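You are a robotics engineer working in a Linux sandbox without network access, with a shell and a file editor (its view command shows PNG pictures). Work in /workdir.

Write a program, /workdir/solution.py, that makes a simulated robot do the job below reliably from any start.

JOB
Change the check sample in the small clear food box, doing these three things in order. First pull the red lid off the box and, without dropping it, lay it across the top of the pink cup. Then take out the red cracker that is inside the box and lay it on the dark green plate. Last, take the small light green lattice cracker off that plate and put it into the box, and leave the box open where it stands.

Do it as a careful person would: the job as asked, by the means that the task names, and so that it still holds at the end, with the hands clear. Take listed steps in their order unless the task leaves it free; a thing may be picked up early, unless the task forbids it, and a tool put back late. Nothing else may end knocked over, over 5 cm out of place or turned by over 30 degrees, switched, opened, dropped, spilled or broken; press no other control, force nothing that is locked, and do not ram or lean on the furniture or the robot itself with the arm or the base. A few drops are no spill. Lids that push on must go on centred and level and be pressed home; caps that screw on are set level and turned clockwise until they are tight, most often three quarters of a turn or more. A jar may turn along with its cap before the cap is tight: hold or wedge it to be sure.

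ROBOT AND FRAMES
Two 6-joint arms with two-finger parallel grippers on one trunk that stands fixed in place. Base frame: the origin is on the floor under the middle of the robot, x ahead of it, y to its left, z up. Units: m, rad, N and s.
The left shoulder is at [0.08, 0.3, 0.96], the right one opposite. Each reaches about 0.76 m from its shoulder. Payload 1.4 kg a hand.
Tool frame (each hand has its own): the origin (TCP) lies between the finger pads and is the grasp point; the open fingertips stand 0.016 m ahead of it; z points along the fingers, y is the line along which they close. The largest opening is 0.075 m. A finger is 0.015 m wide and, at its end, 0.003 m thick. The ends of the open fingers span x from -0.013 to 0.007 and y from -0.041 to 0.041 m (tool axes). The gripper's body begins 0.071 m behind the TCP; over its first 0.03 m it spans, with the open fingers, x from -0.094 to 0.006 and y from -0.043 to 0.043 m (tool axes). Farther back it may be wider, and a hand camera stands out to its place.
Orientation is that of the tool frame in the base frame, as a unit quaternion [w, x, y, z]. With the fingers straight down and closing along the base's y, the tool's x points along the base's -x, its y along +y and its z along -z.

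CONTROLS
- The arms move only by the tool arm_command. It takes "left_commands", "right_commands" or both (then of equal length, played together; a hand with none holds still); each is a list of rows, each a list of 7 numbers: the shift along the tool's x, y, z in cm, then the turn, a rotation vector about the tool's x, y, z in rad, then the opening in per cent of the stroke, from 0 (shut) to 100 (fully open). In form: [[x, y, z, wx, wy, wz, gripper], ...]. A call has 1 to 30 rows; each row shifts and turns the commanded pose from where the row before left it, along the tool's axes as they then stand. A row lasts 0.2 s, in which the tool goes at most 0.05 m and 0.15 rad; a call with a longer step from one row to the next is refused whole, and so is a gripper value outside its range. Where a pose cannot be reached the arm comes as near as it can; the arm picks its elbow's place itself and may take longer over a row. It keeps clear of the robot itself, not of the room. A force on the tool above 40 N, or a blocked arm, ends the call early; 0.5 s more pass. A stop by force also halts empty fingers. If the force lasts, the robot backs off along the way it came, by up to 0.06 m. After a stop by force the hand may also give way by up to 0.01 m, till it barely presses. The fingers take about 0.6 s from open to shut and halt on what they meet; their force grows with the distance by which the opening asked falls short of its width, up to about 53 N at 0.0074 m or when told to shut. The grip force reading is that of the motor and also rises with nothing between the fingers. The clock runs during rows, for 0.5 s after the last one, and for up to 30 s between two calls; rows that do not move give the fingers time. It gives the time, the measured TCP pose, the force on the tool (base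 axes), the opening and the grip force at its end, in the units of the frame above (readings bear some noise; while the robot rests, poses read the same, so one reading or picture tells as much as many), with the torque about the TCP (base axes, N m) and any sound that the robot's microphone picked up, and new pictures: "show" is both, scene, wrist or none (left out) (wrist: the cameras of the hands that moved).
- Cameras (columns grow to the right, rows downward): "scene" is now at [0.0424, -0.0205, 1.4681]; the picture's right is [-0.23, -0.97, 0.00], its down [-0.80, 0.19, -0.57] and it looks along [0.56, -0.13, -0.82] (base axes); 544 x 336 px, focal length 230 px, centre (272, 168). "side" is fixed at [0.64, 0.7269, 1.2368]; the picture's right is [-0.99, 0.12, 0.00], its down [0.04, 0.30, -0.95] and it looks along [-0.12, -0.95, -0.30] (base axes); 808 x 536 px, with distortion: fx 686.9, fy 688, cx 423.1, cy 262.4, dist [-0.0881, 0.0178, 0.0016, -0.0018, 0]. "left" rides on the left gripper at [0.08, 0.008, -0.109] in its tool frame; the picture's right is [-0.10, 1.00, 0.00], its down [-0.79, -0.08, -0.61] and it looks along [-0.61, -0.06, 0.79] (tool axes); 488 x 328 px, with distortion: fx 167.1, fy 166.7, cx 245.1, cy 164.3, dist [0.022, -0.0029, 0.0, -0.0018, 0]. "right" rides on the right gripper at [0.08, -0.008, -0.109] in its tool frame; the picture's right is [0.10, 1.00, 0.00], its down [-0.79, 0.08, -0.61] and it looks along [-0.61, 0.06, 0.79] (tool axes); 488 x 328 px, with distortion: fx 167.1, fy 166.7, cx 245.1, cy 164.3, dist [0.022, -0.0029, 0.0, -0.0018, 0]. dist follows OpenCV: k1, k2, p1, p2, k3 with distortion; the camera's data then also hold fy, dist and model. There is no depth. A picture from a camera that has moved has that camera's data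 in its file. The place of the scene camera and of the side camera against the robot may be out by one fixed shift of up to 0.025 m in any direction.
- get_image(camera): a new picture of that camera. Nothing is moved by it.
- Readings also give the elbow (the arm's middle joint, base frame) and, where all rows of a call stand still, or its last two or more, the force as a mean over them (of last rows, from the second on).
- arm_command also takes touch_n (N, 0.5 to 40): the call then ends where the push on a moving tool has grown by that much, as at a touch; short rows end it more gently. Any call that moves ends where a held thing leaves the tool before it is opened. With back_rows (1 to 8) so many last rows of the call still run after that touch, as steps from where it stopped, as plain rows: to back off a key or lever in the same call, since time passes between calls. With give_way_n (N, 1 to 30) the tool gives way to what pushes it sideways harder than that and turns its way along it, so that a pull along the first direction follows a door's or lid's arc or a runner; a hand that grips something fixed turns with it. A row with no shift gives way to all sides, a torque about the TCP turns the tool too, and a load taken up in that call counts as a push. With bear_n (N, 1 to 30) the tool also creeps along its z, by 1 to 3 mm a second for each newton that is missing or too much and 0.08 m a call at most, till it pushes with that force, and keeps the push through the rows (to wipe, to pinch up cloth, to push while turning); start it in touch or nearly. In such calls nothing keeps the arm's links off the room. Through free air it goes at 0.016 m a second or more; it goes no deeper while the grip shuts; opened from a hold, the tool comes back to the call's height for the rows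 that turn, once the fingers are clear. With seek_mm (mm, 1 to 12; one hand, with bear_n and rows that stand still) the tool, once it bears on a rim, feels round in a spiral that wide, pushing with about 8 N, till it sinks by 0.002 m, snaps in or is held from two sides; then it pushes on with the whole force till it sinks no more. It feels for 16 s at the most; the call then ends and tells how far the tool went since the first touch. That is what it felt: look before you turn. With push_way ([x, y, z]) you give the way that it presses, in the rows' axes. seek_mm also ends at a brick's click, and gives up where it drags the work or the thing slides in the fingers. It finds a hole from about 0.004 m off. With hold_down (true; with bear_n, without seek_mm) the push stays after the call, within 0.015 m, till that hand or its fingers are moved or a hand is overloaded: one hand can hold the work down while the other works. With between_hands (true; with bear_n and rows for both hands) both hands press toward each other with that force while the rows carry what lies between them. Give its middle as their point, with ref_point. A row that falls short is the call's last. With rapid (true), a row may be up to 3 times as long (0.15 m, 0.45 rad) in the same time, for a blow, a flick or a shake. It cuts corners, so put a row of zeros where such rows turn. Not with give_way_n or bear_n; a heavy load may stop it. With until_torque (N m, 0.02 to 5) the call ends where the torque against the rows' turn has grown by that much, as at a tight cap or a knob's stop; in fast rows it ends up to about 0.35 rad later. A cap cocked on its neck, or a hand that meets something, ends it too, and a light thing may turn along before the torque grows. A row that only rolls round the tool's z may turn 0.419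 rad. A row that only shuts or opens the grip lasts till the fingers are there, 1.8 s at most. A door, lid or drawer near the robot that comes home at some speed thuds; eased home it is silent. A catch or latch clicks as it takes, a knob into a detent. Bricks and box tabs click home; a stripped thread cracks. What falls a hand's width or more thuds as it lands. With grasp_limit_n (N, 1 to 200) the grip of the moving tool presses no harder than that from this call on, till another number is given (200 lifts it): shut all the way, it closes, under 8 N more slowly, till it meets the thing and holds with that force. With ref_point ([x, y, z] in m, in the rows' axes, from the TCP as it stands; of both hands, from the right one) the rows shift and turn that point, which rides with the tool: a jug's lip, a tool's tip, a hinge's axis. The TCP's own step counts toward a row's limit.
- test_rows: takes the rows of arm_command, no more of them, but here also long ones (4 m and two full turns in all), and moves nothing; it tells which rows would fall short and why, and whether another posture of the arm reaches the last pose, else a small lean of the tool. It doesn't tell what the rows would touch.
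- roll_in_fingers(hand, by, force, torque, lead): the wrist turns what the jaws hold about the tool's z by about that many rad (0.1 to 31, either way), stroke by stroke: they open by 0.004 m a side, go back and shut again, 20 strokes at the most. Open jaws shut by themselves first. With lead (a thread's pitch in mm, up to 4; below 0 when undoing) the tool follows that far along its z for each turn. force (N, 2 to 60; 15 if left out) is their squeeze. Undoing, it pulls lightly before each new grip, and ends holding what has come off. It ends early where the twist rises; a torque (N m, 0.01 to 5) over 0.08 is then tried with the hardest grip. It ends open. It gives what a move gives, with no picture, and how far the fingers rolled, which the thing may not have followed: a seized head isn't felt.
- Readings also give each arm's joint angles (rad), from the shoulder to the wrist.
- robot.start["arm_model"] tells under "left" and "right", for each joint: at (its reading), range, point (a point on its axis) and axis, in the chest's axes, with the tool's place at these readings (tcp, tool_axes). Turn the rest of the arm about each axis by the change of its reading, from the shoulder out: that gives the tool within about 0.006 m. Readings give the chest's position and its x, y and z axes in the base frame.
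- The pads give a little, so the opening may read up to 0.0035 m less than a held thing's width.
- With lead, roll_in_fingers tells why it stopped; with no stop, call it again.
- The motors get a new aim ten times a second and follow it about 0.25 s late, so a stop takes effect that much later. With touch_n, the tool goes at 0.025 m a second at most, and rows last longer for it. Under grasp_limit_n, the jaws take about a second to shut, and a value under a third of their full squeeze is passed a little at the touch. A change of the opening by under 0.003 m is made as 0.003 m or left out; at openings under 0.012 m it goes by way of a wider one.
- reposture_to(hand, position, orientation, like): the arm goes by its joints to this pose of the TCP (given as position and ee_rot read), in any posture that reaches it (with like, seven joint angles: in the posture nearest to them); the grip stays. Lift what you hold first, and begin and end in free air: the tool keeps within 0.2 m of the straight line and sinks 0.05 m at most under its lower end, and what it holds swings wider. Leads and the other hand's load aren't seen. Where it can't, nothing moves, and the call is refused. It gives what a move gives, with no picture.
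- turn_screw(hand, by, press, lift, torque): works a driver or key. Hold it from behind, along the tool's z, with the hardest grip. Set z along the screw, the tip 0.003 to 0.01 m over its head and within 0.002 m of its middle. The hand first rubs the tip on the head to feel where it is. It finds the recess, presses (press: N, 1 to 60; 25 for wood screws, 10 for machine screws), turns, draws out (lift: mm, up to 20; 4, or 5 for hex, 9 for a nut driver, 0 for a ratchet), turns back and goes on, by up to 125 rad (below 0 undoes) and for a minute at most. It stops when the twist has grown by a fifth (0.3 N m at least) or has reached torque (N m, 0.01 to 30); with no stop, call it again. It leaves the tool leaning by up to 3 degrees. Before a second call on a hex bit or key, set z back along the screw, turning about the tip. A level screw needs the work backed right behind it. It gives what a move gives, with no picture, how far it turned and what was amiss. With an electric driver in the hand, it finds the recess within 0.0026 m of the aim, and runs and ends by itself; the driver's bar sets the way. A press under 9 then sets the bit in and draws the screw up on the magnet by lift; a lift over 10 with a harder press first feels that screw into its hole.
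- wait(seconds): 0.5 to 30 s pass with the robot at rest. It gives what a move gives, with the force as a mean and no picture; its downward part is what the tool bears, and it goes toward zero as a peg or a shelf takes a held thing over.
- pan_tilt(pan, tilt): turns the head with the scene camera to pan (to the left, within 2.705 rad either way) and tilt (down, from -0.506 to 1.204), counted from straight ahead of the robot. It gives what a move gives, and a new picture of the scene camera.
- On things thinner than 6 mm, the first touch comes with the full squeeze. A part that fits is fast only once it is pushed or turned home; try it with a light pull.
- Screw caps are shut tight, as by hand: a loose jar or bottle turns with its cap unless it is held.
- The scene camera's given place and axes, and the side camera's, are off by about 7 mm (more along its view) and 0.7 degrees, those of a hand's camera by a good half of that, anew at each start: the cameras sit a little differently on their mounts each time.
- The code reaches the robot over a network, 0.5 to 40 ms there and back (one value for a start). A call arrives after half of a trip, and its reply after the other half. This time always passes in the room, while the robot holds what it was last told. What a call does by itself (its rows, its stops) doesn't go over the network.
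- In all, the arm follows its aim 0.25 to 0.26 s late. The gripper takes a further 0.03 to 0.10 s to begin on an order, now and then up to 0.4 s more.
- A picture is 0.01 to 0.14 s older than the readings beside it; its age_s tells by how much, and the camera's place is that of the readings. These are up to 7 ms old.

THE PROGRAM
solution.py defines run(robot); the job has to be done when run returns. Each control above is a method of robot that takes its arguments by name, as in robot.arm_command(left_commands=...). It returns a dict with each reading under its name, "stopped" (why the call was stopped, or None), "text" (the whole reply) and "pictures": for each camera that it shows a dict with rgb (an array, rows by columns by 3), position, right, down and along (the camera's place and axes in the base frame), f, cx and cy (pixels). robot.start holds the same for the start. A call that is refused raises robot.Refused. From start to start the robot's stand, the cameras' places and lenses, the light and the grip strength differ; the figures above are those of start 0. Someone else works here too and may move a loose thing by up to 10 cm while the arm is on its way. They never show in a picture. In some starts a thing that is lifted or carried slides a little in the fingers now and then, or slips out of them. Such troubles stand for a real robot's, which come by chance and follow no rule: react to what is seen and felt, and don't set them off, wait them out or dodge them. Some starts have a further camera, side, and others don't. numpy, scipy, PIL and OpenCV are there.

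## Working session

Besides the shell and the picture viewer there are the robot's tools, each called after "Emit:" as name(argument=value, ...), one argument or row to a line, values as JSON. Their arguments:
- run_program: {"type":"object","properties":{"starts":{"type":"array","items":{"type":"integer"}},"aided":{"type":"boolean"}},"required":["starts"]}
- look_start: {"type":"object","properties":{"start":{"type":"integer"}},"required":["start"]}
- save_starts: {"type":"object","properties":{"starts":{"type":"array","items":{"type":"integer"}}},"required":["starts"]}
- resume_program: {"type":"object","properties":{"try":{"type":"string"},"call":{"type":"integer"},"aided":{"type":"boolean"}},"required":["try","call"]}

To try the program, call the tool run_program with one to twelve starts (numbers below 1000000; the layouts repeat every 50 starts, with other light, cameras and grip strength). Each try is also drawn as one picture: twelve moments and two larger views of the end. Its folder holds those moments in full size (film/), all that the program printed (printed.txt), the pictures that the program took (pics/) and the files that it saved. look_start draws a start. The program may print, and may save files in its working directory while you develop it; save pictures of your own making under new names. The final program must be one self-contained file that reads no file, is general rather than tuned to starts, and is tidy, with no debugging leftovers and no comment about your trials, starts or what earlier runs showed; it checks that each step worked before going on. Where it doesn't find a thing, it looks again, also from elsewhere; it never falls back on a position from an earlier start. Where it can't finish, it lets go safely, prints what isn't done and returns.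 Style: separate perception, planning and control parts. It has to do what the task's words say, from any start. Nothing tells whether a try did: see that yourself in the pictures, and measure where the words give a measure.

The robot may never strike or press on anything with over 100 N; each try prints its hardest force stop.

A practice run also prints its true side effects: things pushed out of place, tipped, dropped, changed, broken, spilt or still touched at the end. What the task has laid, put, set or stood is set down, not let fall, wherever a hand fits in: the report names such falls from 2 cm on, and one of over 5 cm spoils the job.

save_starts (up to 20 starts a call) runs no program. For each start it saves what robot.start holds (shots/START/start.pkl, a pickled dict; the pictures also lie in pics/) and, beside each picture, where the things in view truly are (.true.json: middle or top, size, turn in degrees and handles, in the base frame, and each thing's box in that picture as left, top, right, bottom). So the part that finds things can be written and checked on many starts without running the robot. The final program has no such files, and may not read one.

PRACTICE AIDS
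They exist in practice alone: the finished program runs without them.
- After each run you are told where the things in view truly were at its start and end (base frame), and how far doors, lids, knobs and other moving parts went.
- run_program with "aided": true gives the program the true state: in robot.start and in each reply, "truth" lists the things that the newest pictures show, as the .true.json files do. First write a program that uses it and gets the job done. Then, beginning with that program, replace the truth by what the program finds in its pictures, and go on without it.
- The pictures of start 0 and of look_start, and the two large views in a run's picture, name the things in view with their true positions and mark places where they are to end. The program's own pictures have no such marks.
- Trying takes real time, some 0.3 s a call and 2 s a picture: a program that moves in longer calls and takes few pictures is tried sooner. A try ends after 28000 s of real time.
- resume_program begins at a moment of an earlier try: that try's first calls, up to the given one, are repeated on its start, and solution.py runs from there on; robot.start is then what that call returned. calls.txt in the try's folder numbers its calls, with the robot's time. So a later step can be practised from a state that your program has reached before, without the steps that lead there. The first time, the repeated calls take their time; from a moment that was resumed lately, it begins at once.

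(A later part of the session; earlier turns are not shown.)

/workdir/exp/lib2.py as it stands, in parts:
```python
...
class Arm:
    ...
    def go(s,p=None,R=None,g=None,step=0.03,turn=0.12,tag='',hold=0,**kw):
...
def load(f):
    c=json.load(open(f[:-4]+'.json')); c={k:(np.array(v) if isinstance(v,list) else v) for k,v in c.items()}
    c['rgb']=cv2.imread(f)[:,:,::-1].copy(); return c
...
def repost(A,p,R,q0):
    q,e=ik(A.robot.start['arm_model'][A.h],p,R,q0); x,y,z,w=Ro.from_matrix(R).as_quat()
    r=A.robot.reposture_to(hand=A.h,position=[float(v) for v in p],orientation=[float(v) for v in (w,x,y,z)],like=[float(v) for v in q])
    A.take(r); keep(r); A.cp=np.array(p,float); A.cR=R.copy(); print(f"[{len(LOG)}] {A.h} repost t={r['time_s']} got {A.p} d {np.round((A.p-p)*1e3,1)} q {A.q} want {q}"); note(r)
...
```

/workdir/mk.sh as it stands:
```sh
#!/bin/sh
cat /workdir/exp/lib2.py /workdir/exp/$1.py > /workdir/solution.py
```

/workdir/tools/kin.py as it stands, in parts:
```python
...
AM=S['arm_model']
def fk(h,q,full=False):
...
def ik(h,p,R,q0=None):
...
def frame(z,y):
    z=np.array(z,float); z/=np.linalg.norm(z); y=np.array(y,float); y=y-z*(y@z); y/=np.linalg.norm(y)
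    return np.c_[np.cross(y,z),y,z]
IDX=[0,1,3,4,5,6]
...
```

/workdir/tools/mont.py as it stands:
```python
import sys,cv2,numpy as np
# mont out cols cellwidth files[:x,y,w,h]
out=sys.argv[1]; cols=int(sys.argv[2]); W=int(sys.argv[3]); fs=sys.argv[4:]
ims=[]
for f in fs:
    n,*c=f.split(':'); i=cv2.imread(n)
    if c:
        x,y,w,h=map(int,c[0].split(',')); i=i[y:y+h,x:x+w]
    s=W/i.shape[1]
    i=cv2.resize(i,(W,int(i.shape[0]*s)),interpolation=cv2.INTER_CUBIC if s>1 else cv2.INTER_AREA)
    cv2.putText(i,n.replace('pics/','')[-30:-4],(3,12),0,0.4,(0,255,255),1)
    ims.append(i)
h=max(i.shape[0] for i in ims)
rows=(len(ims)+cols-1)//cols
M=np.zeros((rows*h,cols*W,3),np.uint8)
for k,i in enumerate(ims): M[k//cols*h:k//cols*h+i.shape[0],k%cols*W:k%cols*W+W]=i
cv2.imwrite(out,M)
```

```bash
cd /workdir && python3 tools/mont.py view/a.png 2 700 runs/036_start6/pics/120_side.png runs/036_start6/pics/149_side.png runs/036_start6/pics/137_right.png runs/036_start6/pics/148_right.png runs/036_start6/pics/136_left.png runs/036_start6/pics/127_left.png; cat runs/036_start6/printed.txt | cut -c1-250
```

```text
[1] left  t=63.8 cmd [0.4925 0.1019 0.8764] got [0.4931 0.1023 0.8791] d(mm) [0.6 0.4 2.7] rot [-0.3  1.1  0.5] F [-1.7  0.5 -0.2] w 0.0375 gf 0.1 stop None
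[2] left  t=64.5 cmd [0.5023 0.1303 0.8764] got [0.505  0.1305 0.8849] d(mm) [2.7 0.2 8.5] rot [0.1 0.4 1.2] F [-6.  -2.2  4.2] w 0.0375 gf 0.0 stop None
     lid [0.489, 0.032, 0.873] -19.0 6 [0.855, 0.891] box [0.493, 0.032, 0.843] -19.0 6 [0.804, 0.883]
[4] right  t=66.0 cmd [0.4338 0.0597 0.8071] got [0.4335 0.0602 0.8304] d(mm) [-0.3  0.5 23.3] rot [0.1 0.2 0.1] F [-4.9 -7.8 11.5] w 0.0739 gf 54.5 stop None
     lid [0.489, 0.032, 0.873] -19.0 6 [0.855, 0.891] box [0.493, 0.032, 0.843] -19.0 6 [0.804, 0.883]
     lid [0.489, 0.032, 0.873] -19.0 6 [0.855, 0.891] box [0.493, 0.032, 0.843] -19.0 6 [0.804, 0.883]
[ 0.    -0.001 -0.001]
[10] left mv t=68.8 it 3 true [0.4973 0.1153 0.878 ] err [-0.7 -0.2 -0.1] [-0.1  0.5  0.2] off [-1.4 -1.9 -4. ] F [-3.6 -0.3  0.5] w 0.0375 
     lid [0.489, 0.032, 0.873] -19.0 6 [0.855, 0.891] box [0.493, 0.032, 0.843] -19.0 6 [0.804, 0.883]
[18] left mv t=74.3 it 5 true [0.495  0.1056 0.8766] err [ 0.6  0.5 -1.5] [-0.1  0.5 -0.2] off [-4.2 -1.  -9.1] F [0.9 0.6 0.3] w 0.0375 
     lid [0.489, 0.033, 0.873] -19.0 6 [0.855, 0.891] box [0.493, 0.032, 0.843] -19.0 6 [0.804, 0.883]
     lid [0.489, 0.033, 0.873] -19.0 6 [0.855, 0.891] box [0.493, 0.032, 0.843] -19.0 6 [0.804, 0.883]
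[21] left  t=76.7 cmd [0.4908 0.1046 0.8675] got [0.495  0.1058 0.8764] d(mm) [4.2 1.2 8.9] rot [-0.   0.4  1.1] F [-1.3  0.2  1.3] w 0.0157 gf 28.0 stop None
     lid [0.489, 0.033, 0.874] -19.0 6 [0.855, 0.892] box [0.493, 0.032, 0.843] -19.0 6 [0.804, 0.883]
[23] left  t=77.6 cmd [0.4918 0.1074 0.8795] got [0.4948 0.1071 0.8775] d(mm) [ 3.  -0.3 -2. ] rot [-0.1  1.2  1.4] F [ 4.7  0.8 -4.3] w 0.0157 gf 27.7 stop None
     lid [0.489, 0.033, 0.875] -19.0 5 [0.858, 0.892] box [0.493, 0.033, 0.843] -19.0 6 [0.804, 0.883]
   right dz 9.999999999998899e-05
[25] left  t=78.5 cmd [0.4918 0.1074 0.8915] got [0.4951 0.1074 0.8905] d(mm) [ 3.3 -0.  -1. ] rot [-0.2  1.   1.2] F [ 4.5  0.7 -4.5] w 0.0157 gf 28.0 stop None
     lid [0.489, 0.033, 0.887] -19.0 5 [0.87, 0.905] box [0.493, 0.033, 0.843] -19.0 6 [0.804, 0.883]
   right dz 9.999999999998899e-05
[27] left  t=79.4 cmd [0.4918 0.1074 0.9035] got [0.4949 0.1071 0.9025] d(mm) [ 3.1 -0.3 -1. ] rot [-0.   1.   1.1] F [ 4.8  1.2 -6.1] w 0.0157 gf 27.8 stop None
     lid [0.489, 0.033, 0.899] -19.0 5 [0.882, 0.917] box [0.493, 0.033, 0.843] -19.0 6 [0.804, 0.883]
   right dz 0.00019999999999997797
[29] left  t=80.3 cmd [0.4918 0.1074 0.9155] got [0.4955 0.1076 0.9144] d(mm) [ 3.7  0.2 -1.1] rot [-0.   1.   1.1] F [ 3.7  0.8 -3.7] w 0.0157 gf 28.0 stop None
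     lid [0.489, 0.033, 0.911] -19.0 5 [0.894, 0.929] box [0.493, 0.033, 0.843] -19.0 6 [0.804, 0.883]
   right dz 0.00019999999999997797
     lid [0.489, 0.033, 0.911] -19.0 5 [0.894, 0.929] box [0.493, 0.033, 0.843] -19.0 6 [0.804, 0.883]
```

View /workdir/view/a.png

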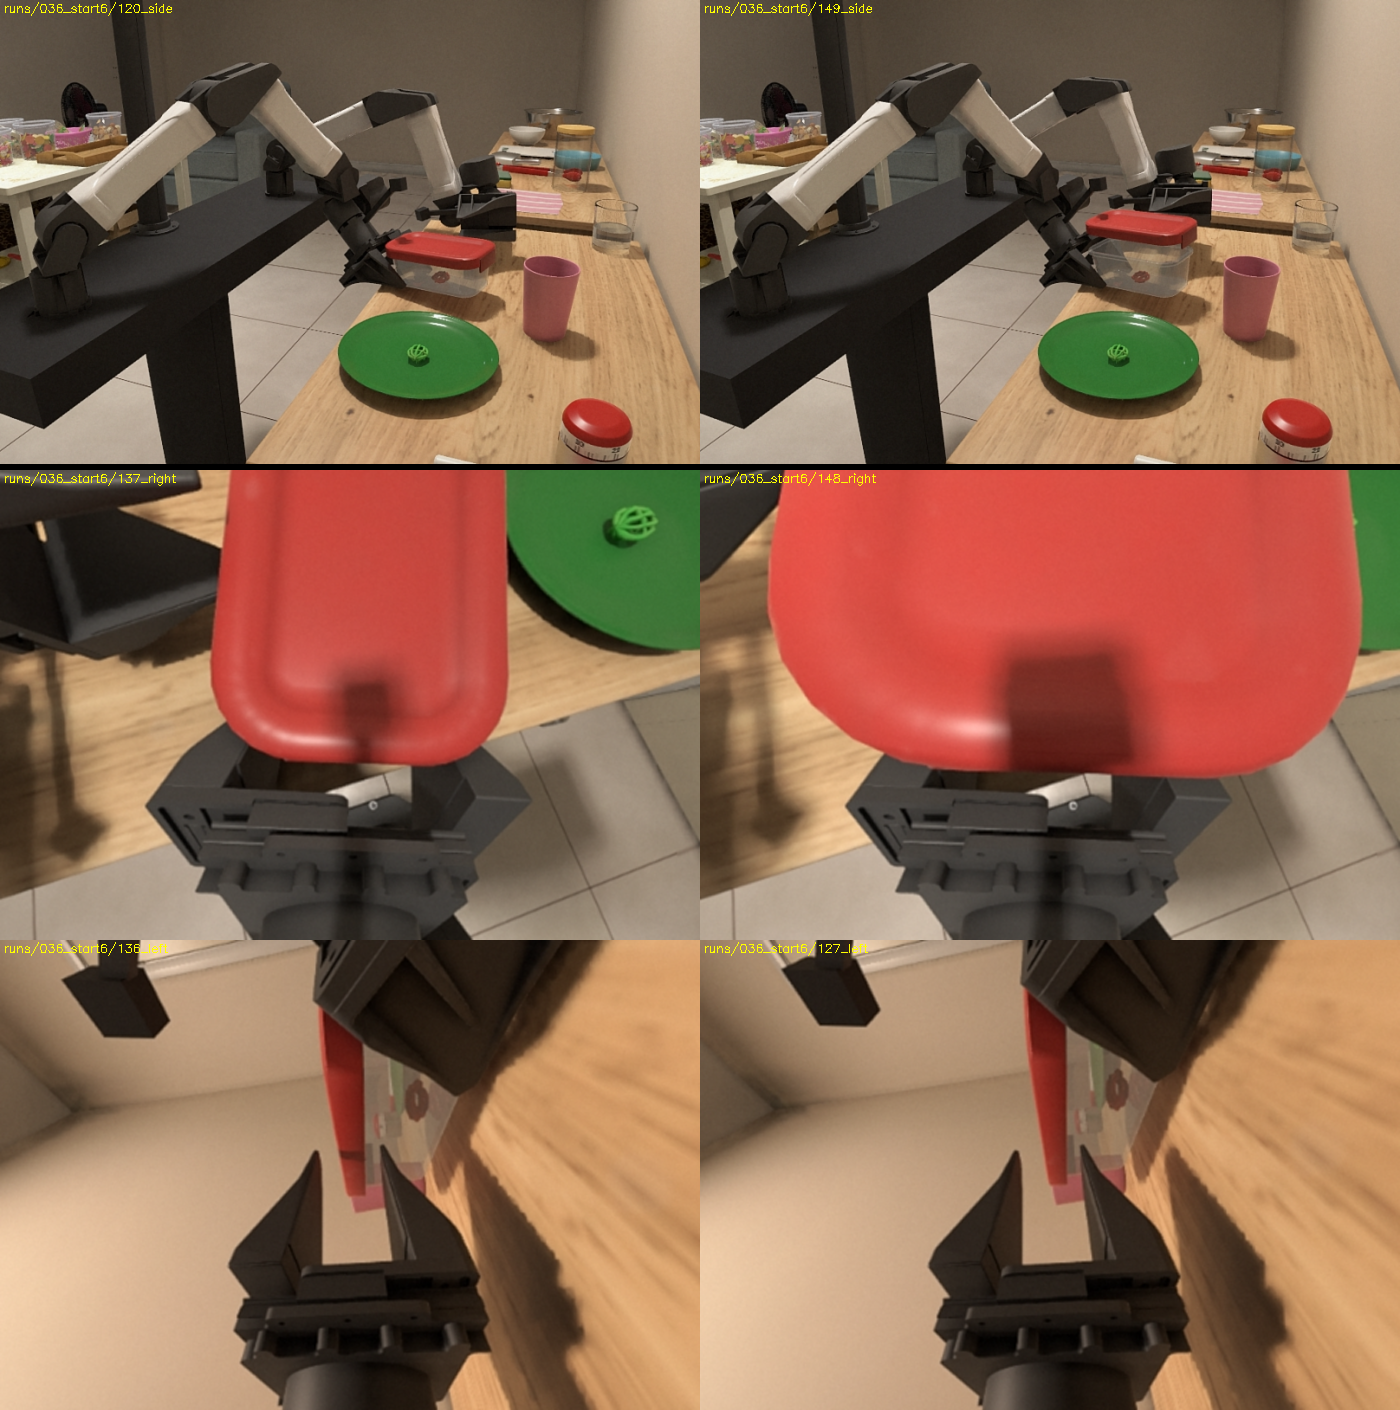

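```bash
cd /workdir && cat > exp/e33.py <<'EOF'
def run(robot):
    L=Arm(robot,'left'); Rr=Arm(robot,'right')
    import io,contextlib
    out=[]
    b=np.array([0.5,0.03,0.8])
    z=aim(-60,3)[0]; S=frame(z,(0,0,-1))
    L.go(b+[-0.05,0.17,0.14],S,g=60)
    Rr.go([0.38,-0.25,0.97])
    repost(Rr,b+[-0.13,0.0,0.15],frame(aim(-21,40)[0],-aim(-21,40)[1]),[1,.9,0,1.5,.6,2.4,-1.7])
    rng=np.random.default_rng(0)
    for A in (L,Rr):
        m=robot.start['arm_model'][A.h]; q0,_=ik(m,A.cp,A.cR,A.q); qc=q0.copy()
        seq=[1]*6+[-1]*12+[1]*10+[-4,4,-8,8,-8,2,2,-1,-1,-1]
        for s in seq:
            qc[IDX]+=s*np.array([.003,.003,.003,.008,.008,.008])*[1,-1,1,1,1,1]
            p,R,_=fk(m,qc)
            with contextlib.redirect_stdout(io.StringIO()): A.go(p,R)
            out.append((A.h,qc.copy(),A.q.copy(),A.p.copy(),A.R.copy(),A.F.copy()))
    pickle.dump(out,open('fr.pkl','wb'))
EOF
./mk.sh e33
cat > /tmp/reach.py <<'EOF'
import sys; sys.path.insert(0,'/workdir/tools')
from kin import *
def aim(yaw,tilt):
    a=np.radians(yaw); t=np.radians(tilt); return np.array([np.cos(a)*np.cos(t),np.sin(a)*np.cos(t),-np.sin(t)]),np.array([-np.sin(a),np.cos(a),0])
Rz=lambda d:Ro.from_euler('z',d,degrees=True).as_matrix()
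np.set_printoptions(precision=2,suppress=True)
for b in [(0.5,0.03),(0.5,0.08),(0.45,0.03),(0.45,0.08),(0.45,0.13),(0.4,0.08),(0.4,0.03),(0.35,0.03)]:
    s=f'{b} '
    for tilt in (35,40,45,50,60):
        best=None
        for yaw in range(10,-40,-1):
            z,y=aim(yaw,tilt); R=frame(z,-y); p=np.array([*b,0.822])+Rz(yaw)@[-0.04,0,0]-R@[0.0065,0,0.016]
            q,e,mg=ik('right',p,R,[1,.9,0,1.5,.6,2.4,-1.7])
            if e<1e-4 and mg>0.03: best=yaw; break
        s+=f' t{tilt}:{best}'
    print(s)
    s='      left:'
    for yaw in (0,-5,-10,-15,-20,-25):
        z=aim(-66+yaw,2)[0]; R=frame(z,(0,0,-1)); p=np.array([*b,0.88])+Rz(yaw)@[-0.025,0.042,0]-0.016*z
        q,e,mg=ik('left',p,R,[0,1.1,0,1.6,-1,0.5,1.6]); s+=f' y{yaw}:{q[4]:.2f},{q[5]:.2f},{q[6]:.2f}'+('*' if e>1e-4 else '')
    print(s)
print(np.array(AM['left']['range']))
EOF
python3 /tmp/reach.py
```

```text
(0.5, 0.03)  t35:-15 t40:-14 t45:-14 t50:-13 t60:-13
      left: y0:-1.39,0.53,1.51 y-5:-1.31,0.43,1.49 y-10:-1.22,0.33,1.47 y-15:-1.11,0.24,1.43 y-20:-0.94,0.15,1.34 y-25:-0.55,0.07,1.08
(0.5, 0.08)  t35:-13 t40:-12 t45:-11 t50:-11 t60:-10
      left: y0:-1.38,0.40,1.49 y-5:-1.28,0.31,1.46 y-10:-1.16,0.22,1.41 y-15:-0.96,0.13,1.30 y-20:-0.36,0.05,0.88 y-25:1.54,0.05,-0.51*
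(0.45, 0.03)  t35:-10 t40:-9 t45:-9 t50:-9 t60:-9
      left: y0:-1.54,0.55,1.50* y-5:-1.48,0.44,1.50 y-10:-1.38,0.34,1.47 y-15:-1.27,0.25,1.43 y-20:-1.12,0.16,1.36 y-25:-0.77,0.08,1.13
(0.45, 0.08)  t35:-8 t40:-7 t45:-6 t50:-6 t60:-6
      left: y0:-1.54,0.40,1.49* y-5:-1.44,0.30,1.46 y-10:-1.31,0.21,1.41 y-15:-1.10,0.13,1.29 y-20:-0.46,0.05,0.84 y-25:1.54,0.05,-0.72*
(0.45, 0.13)  t35:-6 t40:-5 t45:-4 t50:-4 t60:-3
      left: y0:-1.46,0.25,1.43 y-5:-1.30,0.16,1.36 y-10:-0.96,0.08,1.14 y-15:0.72,0.04,-0.13 y-20:1.54,0.08,-0.79* y-25:1.54,0.13,-0.74*
(0.4, 0.08)  t35:-2 t40:-1 t45:-1 t50:-1 t60:-1
      left: y0:-1.54,0.39,1.39* y-5:-1.54,0.30,1.41* y-10:-1.47,0.21,1.40 y-15:-1.24,0.12,1.28 y-20:-0.52,0.05,0.78 y-25:1.53,0.06,-0.90
(0.4, 0.03)  t35:-4 t40:-3 t45:-3 t50:-3 t60:-3
      left: y0:-1.54,0.56,1.42* y-5:-1.54,0.46,1.44* y-10:-1.54,0.36,1.47* y-15:-1.44,0.26,1.44 y-20:-1.29,0.18,1.37 y-25:-0.99,0.09,1.19
(0.35, 0.03)  t35:3 t40:3 t45:4 t50:4 t60:3
      left: y0:-1.54,0.57,1.36* y-5:-1.54,0.47,1.36* y-10:-1.54,0.37,1.37* y-15:-1.54,0.28,1.39* y-20:-1.48,0.19,1.39 y-25:-1.22,0.11,1.24
[[-2.58  3.02]
 [-1.54  2.06]
 [ 0.    0.  ]
 [ 0.03  3.05]
 [-1.54  1.54]
 [ 0.03  3.11]
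 [-2.06  2.06]]
```

Emit:
run_program(
  starts=[6],
  aided=true,
)

```text
start 6: the program ran to its end; ended at 62 s after 79 calls; force stops 0; side effects: none; picture: runs/037_start6/film.png
truly, at the start (base frame, m): food box middle [0.5, 0.03, 0.83], turned 0.0 degrees; cracker middle [0.5, 0.03, 0.812], turned -90.0 degrees; side plate middle [0.51, -0.18, 0.81], turned -90.0 degrees; cracker middle [0.51, -0.18, 0.814], turned -90.0 degrees; marker pen middle [0.63, -0.351, 0.808], turned -90.0 degrees; lid middle [0.5, 0.03, 0.859], turned 0.0 degrees; marker cap middle [0.682, -0.351, 0.809], turned -90.0 degrees; top right chest drawer middle [0.554, -0.194, 0.644], slid to 0.0 (shut 0.0, open 0.343); top left chest drawer middle [0.554, 0.194, 0.644], slid to 0.0 (shut 0.0, open 0.343); dial middle [0.71, -0.3, 0.848], turned to 0.0 degrees (shut 0.0, open 355.0); kitchen timer middle [0.71, -0.3, 0.817], turned -90.0 degrees; plastic cup middle [0.66, -0.05, 0.85], turned -90.0 degrees; tumbler middle [0.78, 0.33, 0.846], turned -90.0 degrees; dish cloth middle [0.582, 0.638, 0.801], its own corners [[0.478, 0.747, 0.801], [0.472, 0.54, 0.801], [0.681, 0.533, 0.801], [0.686, 0.74, 0.802]], 100% lying open
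truly, at the end (base frame, m): food box middle [0.5, 0.03, 0.83], turned 0.0 degrees; cracker middle [0.5, 0.03, 0.812], turned -90.0 degrees; side plate middle [0.51, -0.18, 0.81], turned -90.0 degrees; cracker middle [0.51, -0.18, 0.814], turned -90.0 degrees; lid middle [0.5, 0.03, 0.859], turned 0.0 degrees; plastic cup middle [0.66, -0.05, 0.85], turned -90.0 degrees; top left chest drawer middle [0.554, 0.194, 0.644], slid to 0.0 (shut 0.0, open 0.343); tumbler middle [0.78, 0.33, 0.846], turned -90.0 degrees; top right chest drawer middle [0.554, -0.194, 0.644], slid to 0.0 (shut 0.0, open 0.343)
truly, parts that move: top right chest drawer slides from 0 (shut) to 343 (open) mm: 0 at the start, 0 to 0 on the way, 0 at the end; top left chest drawer slides from 0 (shut) to 343 (open) mm: 0 at the start, 0 to 0 on the way, 0 at the end; dial turns from 0 (shut) to 355 (open) degrees: 0 at the start, 0 to 0 on the way, 0 at the end
[1] left  t=3.4 cmd [0.45 0.2  0.94] got [0.4519 0.2016 0.944 ] d(mm) [1.9 1.6 4. ] rot [ 0.1 -0.6  0.2] F [-0.2  0.8  4. ] w 0.045 gf 0.0 stop None
[2] right  t=4.8 cmd [ 0.38 -0.25  0.97] got [ 0.3787 -0.2519  0.9643] d(mm) [-1.3 -1.9 -5.7] rot [-0.   1.  -0.1] F [-1.  -1.5 -2.7] w 0.075 gf 0.0 stop None
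[3] right repost t=6.1 got [0.3683 0.032  0.9554] d [-1.7  2.   5.4] q [ 1.171  0.614  0.     1.487  0.974  2.436 -1.625] want [ 1.1676  0.6307  0.      1.4865  0.9804  2.4427 -1.6281]
```

```bash
cd /workdir && python3 - <<'EOF'
import pickle,numpy as np
np.set_printoptions(precision=1,suppress=True,linewidth=200)
o=pickle.load(open('runs/037_start6/fr.pkl','rb'))
I=[0,1,3,4,5,6]
for h in ('left','right'):
    r=[x for x in o if x[0]==h]; q0=r[0][1]
    print(h,r[0][1]*1e3)
    for x in r: print(((x[1]-q0)[I]*1e3)[[0,3]],'lead',(x[1]-x[2])[I]*1e3,' q',(x[2]-q0)[I]*1e3)
EOF
```

```text
left [ -185.7   558.5     0.   2337.9 -1159.5   346.8  1429.5]
[0. 0.] lead [ 4.3  5.5  7.9 -4.5  7.8  1.5]  q [-4.3 -5.5 -7.9  4.5 -7.8 -1.5]
[3. 8.] lead [ 4.3  2.5  1.9 12.5  5.8 -2.5]  q [-1.3 -5.5  1.1 -4.5  2.2 10.5]
[ 6. 16.] lead [ 3.3 -0.5  1.9 17.5  4.8 -8.5]  q [ 2.7 -5.5  4.1 -1.5 11.2 24.5]
[ 9. 24.] lead [ 5.3 -3.5  0.9 -9.5  5.8  6.5]  q [ 3.7 -5.5  8.1 33.5 18.2 17.5]
[12. 32.] lead [ 4.3 -5.5  3.9 -8.5  4.8  4.5]  q [ 7.7 -6.5  8.1 40.5 27.2 27.5]
[15. 40.] lead [  4.3  -9.5   5.9 -11.5   6.8   8.5]  q [10.7 -5.5  9.1 51.5 33.2 31.5]
[12. 32.] lead [  1.3  -6.5   0.9 -10.5  -1.2   4.5]  q [10.7 -5.5 11.1 42.5 33.2 27.5]
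[ 9. 24.] lead [ -0.7  -2.5  -2.1 -16.5  -3.2   4.5]  q [ 9.7 -6.5 11.1 40.5 27.2 19.5]
[ 6. 16.] lead [-1.7 -0.5 -5.1 -5.5 -4.2 -1.5]  q [ 7.7 -5.5 11.1 21.5 20.2 17.5]
[3. 8.] lead [ -2.7   3.5  -6.1 -10.5  -5.2   6.5]  q [ 5.7 -6.5  9.1 18.5 13.2  1.5]
[0. 0.] lead [-3.7  5.5 -6.1 -5.5 -6.2 -3.5]  q [ 3.7 -5.5  6.1  5.5  6.2  3.5]
[-3. -8.] lead [ -3.7   8.5  -7.1 -13.5  -7.2   6.5]  q [  0.7  -5.5   4.1   5.5  -0.8 -14.5]
[ -6. -16.] lead [-4.7  7.5 -7.1 -0.5 -6.2 -5.5]  q [ -1.3  -1.5   1.1 -15.5  -9.8 -10.5]
[ -9. -24.] lead [-4.7  5.5 -6.1  6.5 -3.2 -6.5]  q [ -4.3   3.5  -2.9 -30.5 -20.8 -17.5]
[-12. -32.] lead [-3.7  3.5 -6.1 -9.5 -3.2  6.5]  q [ -8.3   8.5  -5.9 -22.5 -28.8 -38.5]
[-15. -40.] lead [-1.7  6.5 -7.1 -0.5 -4.2 -5.5]  q [-13.3   8.5  -7.9 -39.5 -35.8 -34.5]
[-18. -48.] lead [ -2.7   9.5  -8.1 -13.5  -3.2   4.5]  q [-15.3   8.5  -9.9 -34.5 -44.8 -52.5]
[-21. -56.] lead [ -2.7   7.5  -3.1 -14.5  -2.2   8.5]  q [-18.3  13.5 -17.9 -41.5 -53.8 -64.5]
[-18. -48.] lead [-1.7  2.5 -1.1  2.5  5.8 -2.5]  q [-16.3  15.5 -16.9 -50.5 -53.8 -45.5]
[-15. -40.] lead [-1.7 -0.5  1.9 10.5  6.8 -8.5]  q [-13.3  15.5 -16.9 -50.5 -46.8 -31.5]
[-12. -32.] lead [ 3.3 -3.5  4.9 -4.5 10.8  8.5]  q [-15.3  15.5 -16.9 -27.5 -42.8 -40.5]
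[ -9. -24.] lead [ 4.3 -6.5  3.9  8.5 11.8 -2.5]  q [-13.3  15.5 -12.9 -32.5 -35.8 -21.5]
[ -6. -16.] lead [ 3.3 -7.5  4.9 -6.5  9.8  6.5]  q [ -9.3  13.5 -10.9  -9.5 -25.8 -22.5]
[-3. -8.] lead [  5.3 -12.5   2.9  15.5  10.8  -7.5]  q [ -8.3  15.5  -5.9 -23.5 -18.8  -0.5]
[0. 0.] lead [ 4.3 -6.5  2.9 -2.5  4.8  1.5]  q [-4.3  6.5 -2.9  2.5 -4.8 -1.5]
[3. 8.] lead [  4.3  -6.5   5.9 -13.5  10.8   9.5]  q [-1.3  3.5 -2.9 21.5 -2.8 -1.5]
[ 6. 16.] lead [  5.3 -11.5   6.9   4.5   9.8  -4.5]  q [ 0.7  5.5 -0.9 11.5  6.2 20.5]
[ 9. 24.] lead [  3.3 -14.5   6.9   7.5   5.8   3.5]  q [ 5.7  5.5  2.1 16.5 18.2 20.5]
[-3. -8.] lead [ -3.7  -2.5  -5.1 -10.5  -5.2   0.5]  q [ 0.7  5.5  2.1  2.5 -2.8 -8.5]
[ 9. 24.] lead [ 3.3 -9.5  6.9 -6.5  3.8  6.5]  q [ 5.7  0.5  2.1 30.5 20.2 17.5]
[-15. -40.] lead [ -3.7  14.5  -9.1 -19.5  -7.2   3.5]  q [-11.3   0.5  -5.9 -20.5 -32.8 -43.5]
[ 9. 24.] lead [  3.3 -10.5   2.9   0.5   3.8  11.5]  q [ 5.7  1.5  6.1 23.5 20.2 12.5]
[-15. -40.] lead [ -3.7   9.5  -2.1 -19.5  -2.2   1.5]  q [-11.3   5.5 -12.9 -20.5 -37.8 -41.5]
[ -9. -24.] lead [-0.7  2.5  1.9  3.5  4.8 -1.5]  q [ -8.3   6.5 -10.9 -27.5 -28.8 -22.5]
[-3. -8.] lead [ 3.3 -2.5  0.9  7.5  3.8  6.5]  q [ -6.3   5.5  -3.9 -15.5 -11.8 -14.5]
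[ -6. -16.] lead [ 2.3  0.5 -2.1 -4.5  4.8  1.5]  q [ -8.3   5.5  -3.9 -11.5 -20.8 -17.5]
[ -9. -24.] lead [  0.3   3.5  -3.1 -14.5  -0.2   7.5]  q [ -9.3   5.5  -5.9  -9.5 -23.8 -31.5]
[-12. -32.] lead [-0.7  5.5 -6.1  0.5 -3.2 -5.5]  q [-11.3   6.5  -5.9 -32.5 -28.8 -26.5]
right [ 1170.6   627.7     0.   1489.5   988.4  2450.7 -1620.1]
[0. 0.] lead [ 1.6  7.7  0.5  2.4  8.7 -2.1]  q [-1.6 -7.7 -0.5 -2.4 -8.7  2.1]
[3. 8.] lead [ 0.6  3.7  3.5  5.4 11.7  5.9]  q [ 2.4 -6.7 -0.5  2.6 -3.7  2.1]
[ 6. 16.] lead [ 1.6  0.7 -0.5 11.4  7.7  9.9]  q [ 4.4 -6.7  6.5  4.6  8.3  6.1]
[ 9. 24.] lead [ 4.6 -2.3  2.5  0.4 15.7  3.9]  q [ 4.4 -6.7  6.5 23.6  8.3 20.1]
[12. 32.] lead [ 4.6 -5.3  5.5 -0.6 11.7  3.9]  q [ 7.4 -6.7  6.5 32.6 20.3 28.1]
[15. 40.] lead [ 3.6 -8.3  8.5 -1.6 10.7  2.9]  q [11.4 -6.7  6.5 41.6 29.3 37.1]
[12. 32.] lead [ 0.6 -5.3  5.5 -7.6  2.7 -5.1]  q [11.4 -6.7  6.5 39.6 29.3 37.1]
[ 9. 24.] lead [-0.4 -1.3 -2.5  5.4 -5.3  0.9]  q [ 9.4 -7.7 11.5 18.6 29.3 23.1]
[ 6. 16.] lead [-1.4  0.7 -3.5 -4.6 -6.3 -5.1]  q [ 7.4 -6.7  9.5 20.6 22.3 21.1]
[3. 8.] lead [ -2.4   3.7  -1.5 -10.6 -12.3 -12.1]  q [ 5.4 -6.7  4.5 18.6 20.3 20.1]
[ 0. -0.] lead [ -4.4   6.7  -4.5   0.4 -10.3  -0.1]  q [ 4.4 -6.7  4.5 -0.4 10.3  0.1]
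[-3. -8.] lead [-3.4  9.7 -5.5 -7.6 -9.3 -3.1]  q [ 0.4 -6.7  2.5 -0.4  1.3 -4.9]
[ -6. -16.] lead [-4.4 10.7 -5.5 -8.6 -5.3 -6.1]  q [ -1.6  -4.7  -0.5  -7.4 -10.7  -9.9]
[ -9. -24.] lead [ -4.4   9.7  -6.5  -0.6 -11.3  -5.1]  q [ -4.6  -0.7  -2.5 -23.4 -12.7 -18.9]
[-12. -32.] lead [ -5.4   7.7  -4.5  -6.6 -10.3 -11.1]  q [ -6.6   4.3  -7.5 -25.4 -21.7 -20.9]
[-15. -40.] lead [ -5.4   3.7   3.5 -13.6 -10.3  -9.1]  q [ -9.6  11.3 -18.5 -26.4 -29.7 -30.9]
[-18. -48.] lead [ -4.4   1.7   7.5 -14.6  -6.3 -10.1]  q [-13.6  16.3 -25.5 -33.4 -41.7 -37.9]
[-21. -56.] lead [ -5.4   4.7   0.5  -2.6 -14.3  -2.1]  q [-15.6  16.3 -21.5 -53.4 -41.7 -53.9]
[-18. -48.] lead [-4.4  1.7 -3.5 -0.6 -6.3 -1.1]  q [-13.6  16.3 -14.5 -47.4 -41.7 -46.9]
[-15. -40.] lead [-1.4 -1.3  1.5 -4.6  1.7 -2.1]  q [-13.6  16.3 -16.5 -35.4 -41.7 -37.9]
[-12. -32.] lead [ 1.6 -4.3  0.5  5.4  8.7  5.9]  q [-13.6  16.3 -12.5 -37.4 -40.7 -37.9]
[ -9. -24.] lead [ 0.6 -5.3  2.5 -4.6 10.7  1.9]  q [ -9.6  14.3 -11.5 -19.4 -34.7 -25.9]
[ -6. -16.] lead [ 3.6 -8.3 -1.5  7.4 11.7  7.9]  q [ -9.6  14.3  -4.5 -23.4 -27.7 -23.9]
[-3. -8.] lead [ 5.6 -8.3 -0.5 10.4 13.7 13.9]  q [ -8.6  11.3  -2.5 -18.4 -21.7 -21.9]
[ 0. -0.] lead [  6.6 -11.3   2.5  -2.6  15.7   2.9]  q [ -6.6  11.3  -2.5   2.6 -15.7  -2.9]
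[3. 8.] lead [  4.6 -12.3   5.5  -0.6   8.7   1.9]  q [-1.6  9.3 -2.5  8.6 -0.7  6.1]
[ 6. 16.] lead [  3.6 -15.3   4.5   4.4  10.7   4.9]  q [ 2.4  9.3  1.5 11.6  5.3 11.1]
[ 9. 24.] lead [  4.6 -15.3   6.5   5.4  13.7   7.9]  q [ 4.4  6.3  2.5 18.6 10.3 16.1]
[-3. -8.] lead [-1.4 -3.3 -5.5 -2.6 -9.3 -7.1]  q [-1.6  6.3  2.5 -5.4  1.3 -0.9]
[ 9. 24.] lead [  3.6 -11.3   4.5   1.4   6.7   2.9]  q [ 5.4  2.3  4.5 22.6 17.3 21.1]
[-15. -40.] lead [-5.4 10.7 -7.5 -0.6 -5.3 -5.1]  q [ -9.6   4.3  -7.5 -39.4 -34.7 -34.9]
[ 9. 24.] lead [ 8.6 -9.3  2.5  8.4 10.7  9.9]  q [ 0.4  0.3  6.5 15.6 13.3 14.1]
[-15. -40.] lead [-5.4 12.7 -5.5 -4.6 -8.3 -4.1]  q [ -9.6   2.3  -9.5 -35.4 -31.7 -35.9]
[ -9. -24.] lead [-0.4  6.7  0.5  1.4  7.7  1.9]  q [ -8.6   2.3  -9.5 -25.4 -31.7 -25.9]
[-3. -8.] lead [1.6 0.7 2.5 1.4 9.7 3.9]  q [ -4.6   2.3  -5.5  -9.4 -17.7 -11.9]
[ -6. -16.] lead [ 0.6  3.7 -0.5 -3.6  1.7 -2.1]  q [ -6.6   2.3  -5.5 -12.4 -17.7 -13.9]
[ -9. -24.] lead [ 0.6  6.7 -3.5 -4.6 -2.3  1.9]  q [ -9.6   2.3  -5.5 -19.4 -21.7 -25.9]
[-12. -32.] lead [-2.4  9.7 -6.5 -6.6 -7.3 -6.1]  q [ -9.6   2.3  -5.5 -25.4 -24.7 -25.9]
```

```bash
cd /workdir && python3 tools/mont.py view/a.png 3 600 shots/0/pics/000_right.png:120,110,250,170 shots/0/pics/000_left.png:120,110,250,170 shots/3/pics/000_right.png:120,110,250,170 shots/14/pics/000_left.png:120,110,250,170 shots/25/pics/000_right.png:120,110,250,170 shots/31/pics/000_left.png:120,110,250,170 shots/0/pics/000_right.png shots/0/pics/000_left.png shots/1/pics/000_left.png; cat shots/0/pics/000_right.json
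```

```text
{"position": [0.3177, -0.3104, 0.9942], "right": [-0.0958, 0.9954, -0.0041], "down": [0.7842, 0.0781, 0.6156], "along": [0.6131, 0.0557, -0.788], "f": 167.1, "cx": 245.1, "cy": 164.3, "fy": 166.7, "dist": [0.022, -0.0029, 0.0, -0.0018, 0], "model": "radial", "age_s": 0.033}
```

View /workdir/view/a.png

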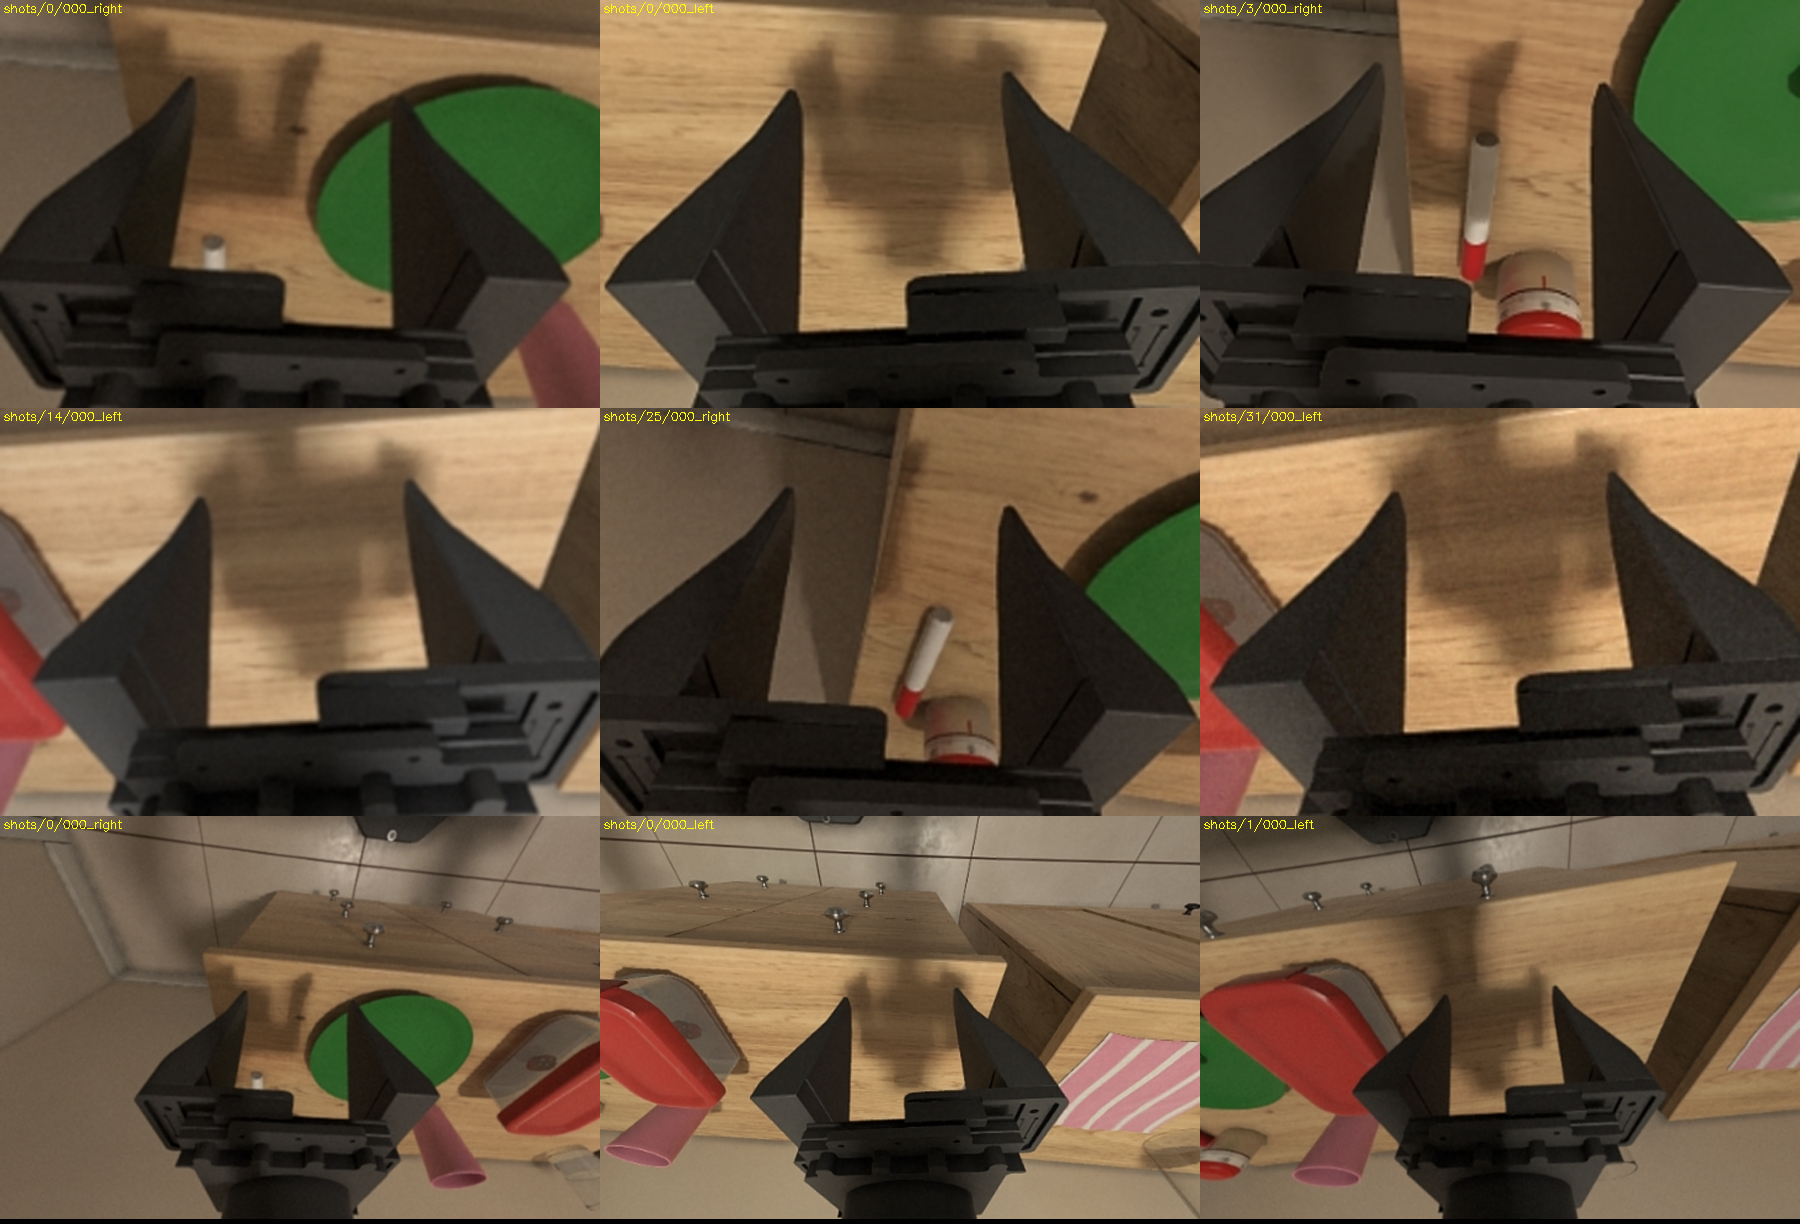

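```bash
cd /workdir && cat > /tmp/fing.py <<'EOF'
import pickle,numpy as np,cv2
from scipy.spatial.transform import Rotation as Ro
np.set_printoptions(precision=2,suppress=True,linewidth=200)
def qR(q): return Ro.from_quat([q[1],q[2],q[3],q[0]]).as_matrix()
M={'left':[],'right':[]}; acc={}
for s in range(60):
    S=pickle.load(open(f'shots/{s}/start.pkl','rb'))
    for h in M:
        c=S['pictures'][h]; R=qR(S[h+'_ee_rot']); t=R.T@(np.array(c['position'])-S[h+'_position']); A=R.T@np.c_[c['right'],c['down'],c['along']]
        M[h].append(np.r_[t*1e3,np.degrees(Ro.from_matrix(A).as_rotvec()),c['f'],c['fy'],c['cx'],c['cy'],c['dist'][0]*100,S[h+'_width']*1e3])
for h in M: print(h,np.mean(M[h],0),'\n',np.std(M[h],0))
print(S.keys(),S['pictures'].keys(),S['pictures']['scene'].keys())
EOF
python3 /tmp/fing.py
```

```text
left [  80.09    7.9  -110.16  -28.43  -31.37   91.77  167.1   166.7   245.1   164.3     2.2    74.99] 
 [0.76 0.72 0.27 0.07 0.08 0.07 0.   0.   0.   0.   0.   0.07]
right [  80.09   -7.86 -109.71  -30.56  -27.7    81.09  167.1   166.7   245.1   164.3     2.2    74.99] 
 [0.5  0.51 0.24 0.08 0.08 0.07 0.   0.   0.   0.   0.   0.07]
dict_keys(['stopped', 'text', 'time_s', 'left_position', 'left_ee_rot', 'left_contact_force', 'left_moment', 'left_width', 'left_gripper_force', 'left_joint angles', 'left_elbow', 'right_position', 'right_ee_rot', 'right_contact_force', 'right_moment', 'right_width', 'right_gripper_force', 'right_joint angles', 'right_elbow', 'chest position', 'chest axes', 'head pan, tilt', 'pictures', 'arm_model']) dict_keys(['scene', 'right', 'left', 'side']) dict_keys(['position', 'right', 'down', 'along', 'f', 'cx', 'cy', 'age_s', 'rgb'])
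```

```bash
cd /workdir && cat > /tmp/fing2.py <<'EOF'
import pickle,numpy as np,cv2
from scipy.spatial.transform import Rotation as Ro
from scipy.ndimage import map_coordinates
from scipy.optimize import least_squares
np.set_printoptions(precision=2,suppress=True,linewidth=200)
def qR(q): return Ro.from_quat([q[1],q[2],q[3],q[0]]).as_matrix()
L=pickle.load(open('runs/036_start6/log.pkl','rb'))
last=None
for r in L:
    if 'right_position' in r: last=r
    if 'right' in r['pictures']:
        c=r['pictures']['right']; R=qR(last['right_ee_rot']); print('right_position' in r, 1e3*R.T@(np.array(c['position'])-last['right_position']),c['age_s'])
print([k for k in r])
NOM={'left':([.08009,.0079,-.11],[-28.43,-31.37,91.77]),'right':([.08009,-.0079,-.11],[-30.56,-27.7,81.09])}
# mean aligned picture
for h in ('left','right'):
    ims=[]
    for s in range(60):
        S=pickle.load(open(f'shots/{s}/start.pkl','rb')); im=S['pictures'][h]['rgb'][...,0].astype(np.float32); ims.append(im)
    lg=[np.log(i+10) for i in ims]
    ref=lg[0]
    for it in range(2):
        al=[];Ws=[]
        mask=np.zeros(ref.shape,np.uint8)
        d=(cv2.GaussianBlur(ref,(0,0),1)<np.log(75)).astype(np.uint8); d[:132]=0; d[:,:110]=0; d[:,380:]=0; d[225:]=0
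        if it==0 and h=='right': d[:]=0; d[135:225,130:360]=1
        mask=cv2.dilate(d,np.ones((9,9),np.uint8))
        for i in lg:
            W=np.eye(2,3,dtype=np.float32)
            try:
                _,W=cv2.findTransformECC(ref[125:230,110:380],i[125:230,110:380],W,cv2.MOTION_TRANSLATION,(3,60,1e-5),mask[125:230,110:380],7)
                _,W=cv2.findTransformECC(ref[125:230,110:380],i[125:230,110:380],W,cv2.MOTION_AFFINE,(3,60,1e-5),mask[125:230,110:380],3)
            except Exception as e: continue
            Ws.append(W); al.append(cv2.warpAffine(i[125:230,110:380],W,(270,105),flags=cv2.INTER_CUBIC|cv2.WARP_INVERSE_MAP,borderMode=cv2.BORDER_REPLICATE))
        Wm=np.mean(Ws,0); m=np.median(al,0)
        m=cv2.warpAffine(m,Wm,(270,105),flags=cv2.INTER_CUBIC,borderMode=cv2.BORDER_REPLICATE)
        ref=ref.copy(); ref[125:230,110:380]=m
    print(h,len(al),Wm,np.std(Ws,0))
    np.save(f'/tmp/mean_{h}.npy',np.exp(ref)-10)
    cv2.imwrite(f'/tmp/mean_{h}.png',cv2.resize(np.clip((np.exp(m)-10)*1.3,0,255),None,fx=5,fy=5,interpolation=cv2.INTER_CUBIC))
EOF
python3 /tmp/fing2.py; python3 tools/mont.py view/a.png 1 1350 /tmp/mean_left.png /tmp/mean_right.png
```

```text
False [  80.06   -7.84 -109.89] 0.031
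False [  80.1    -7.79 -110.17] 0.046
False [  79.99   -7.94 -110.29] 0.029
False [  79.94   -7.9  -110.36] 0.022
False [  80.24   -7.62 -110.2 ] 0.035
False [  80.24   -7.62 -110.2 ] 0.014
False [  80.1    -7.58 -110.21] 0.013
False [  80.08   -7.67 -110.23] 0.036
['stopped', 'text', 'taken', 'truth', 'pictures']
left 60 [[ 0.99  0.    1.41]
 [-0.01  0.96  2.42]] [[0.05 0.01 5.37]
 [0.03 0.06 4.95]]
right 59 [[ 1.01  0.06 -3.99]
 [ 0.04  1.02 -1.95]] [[ 0.11  0.22 17.82]
 [ 0.23  0.85 42.69]][ WARN:0@13.263] global loadsave.cpp:1063 imwrite_ Unsupported depth image for selected encoder is fallbacked to CV_8U.
```

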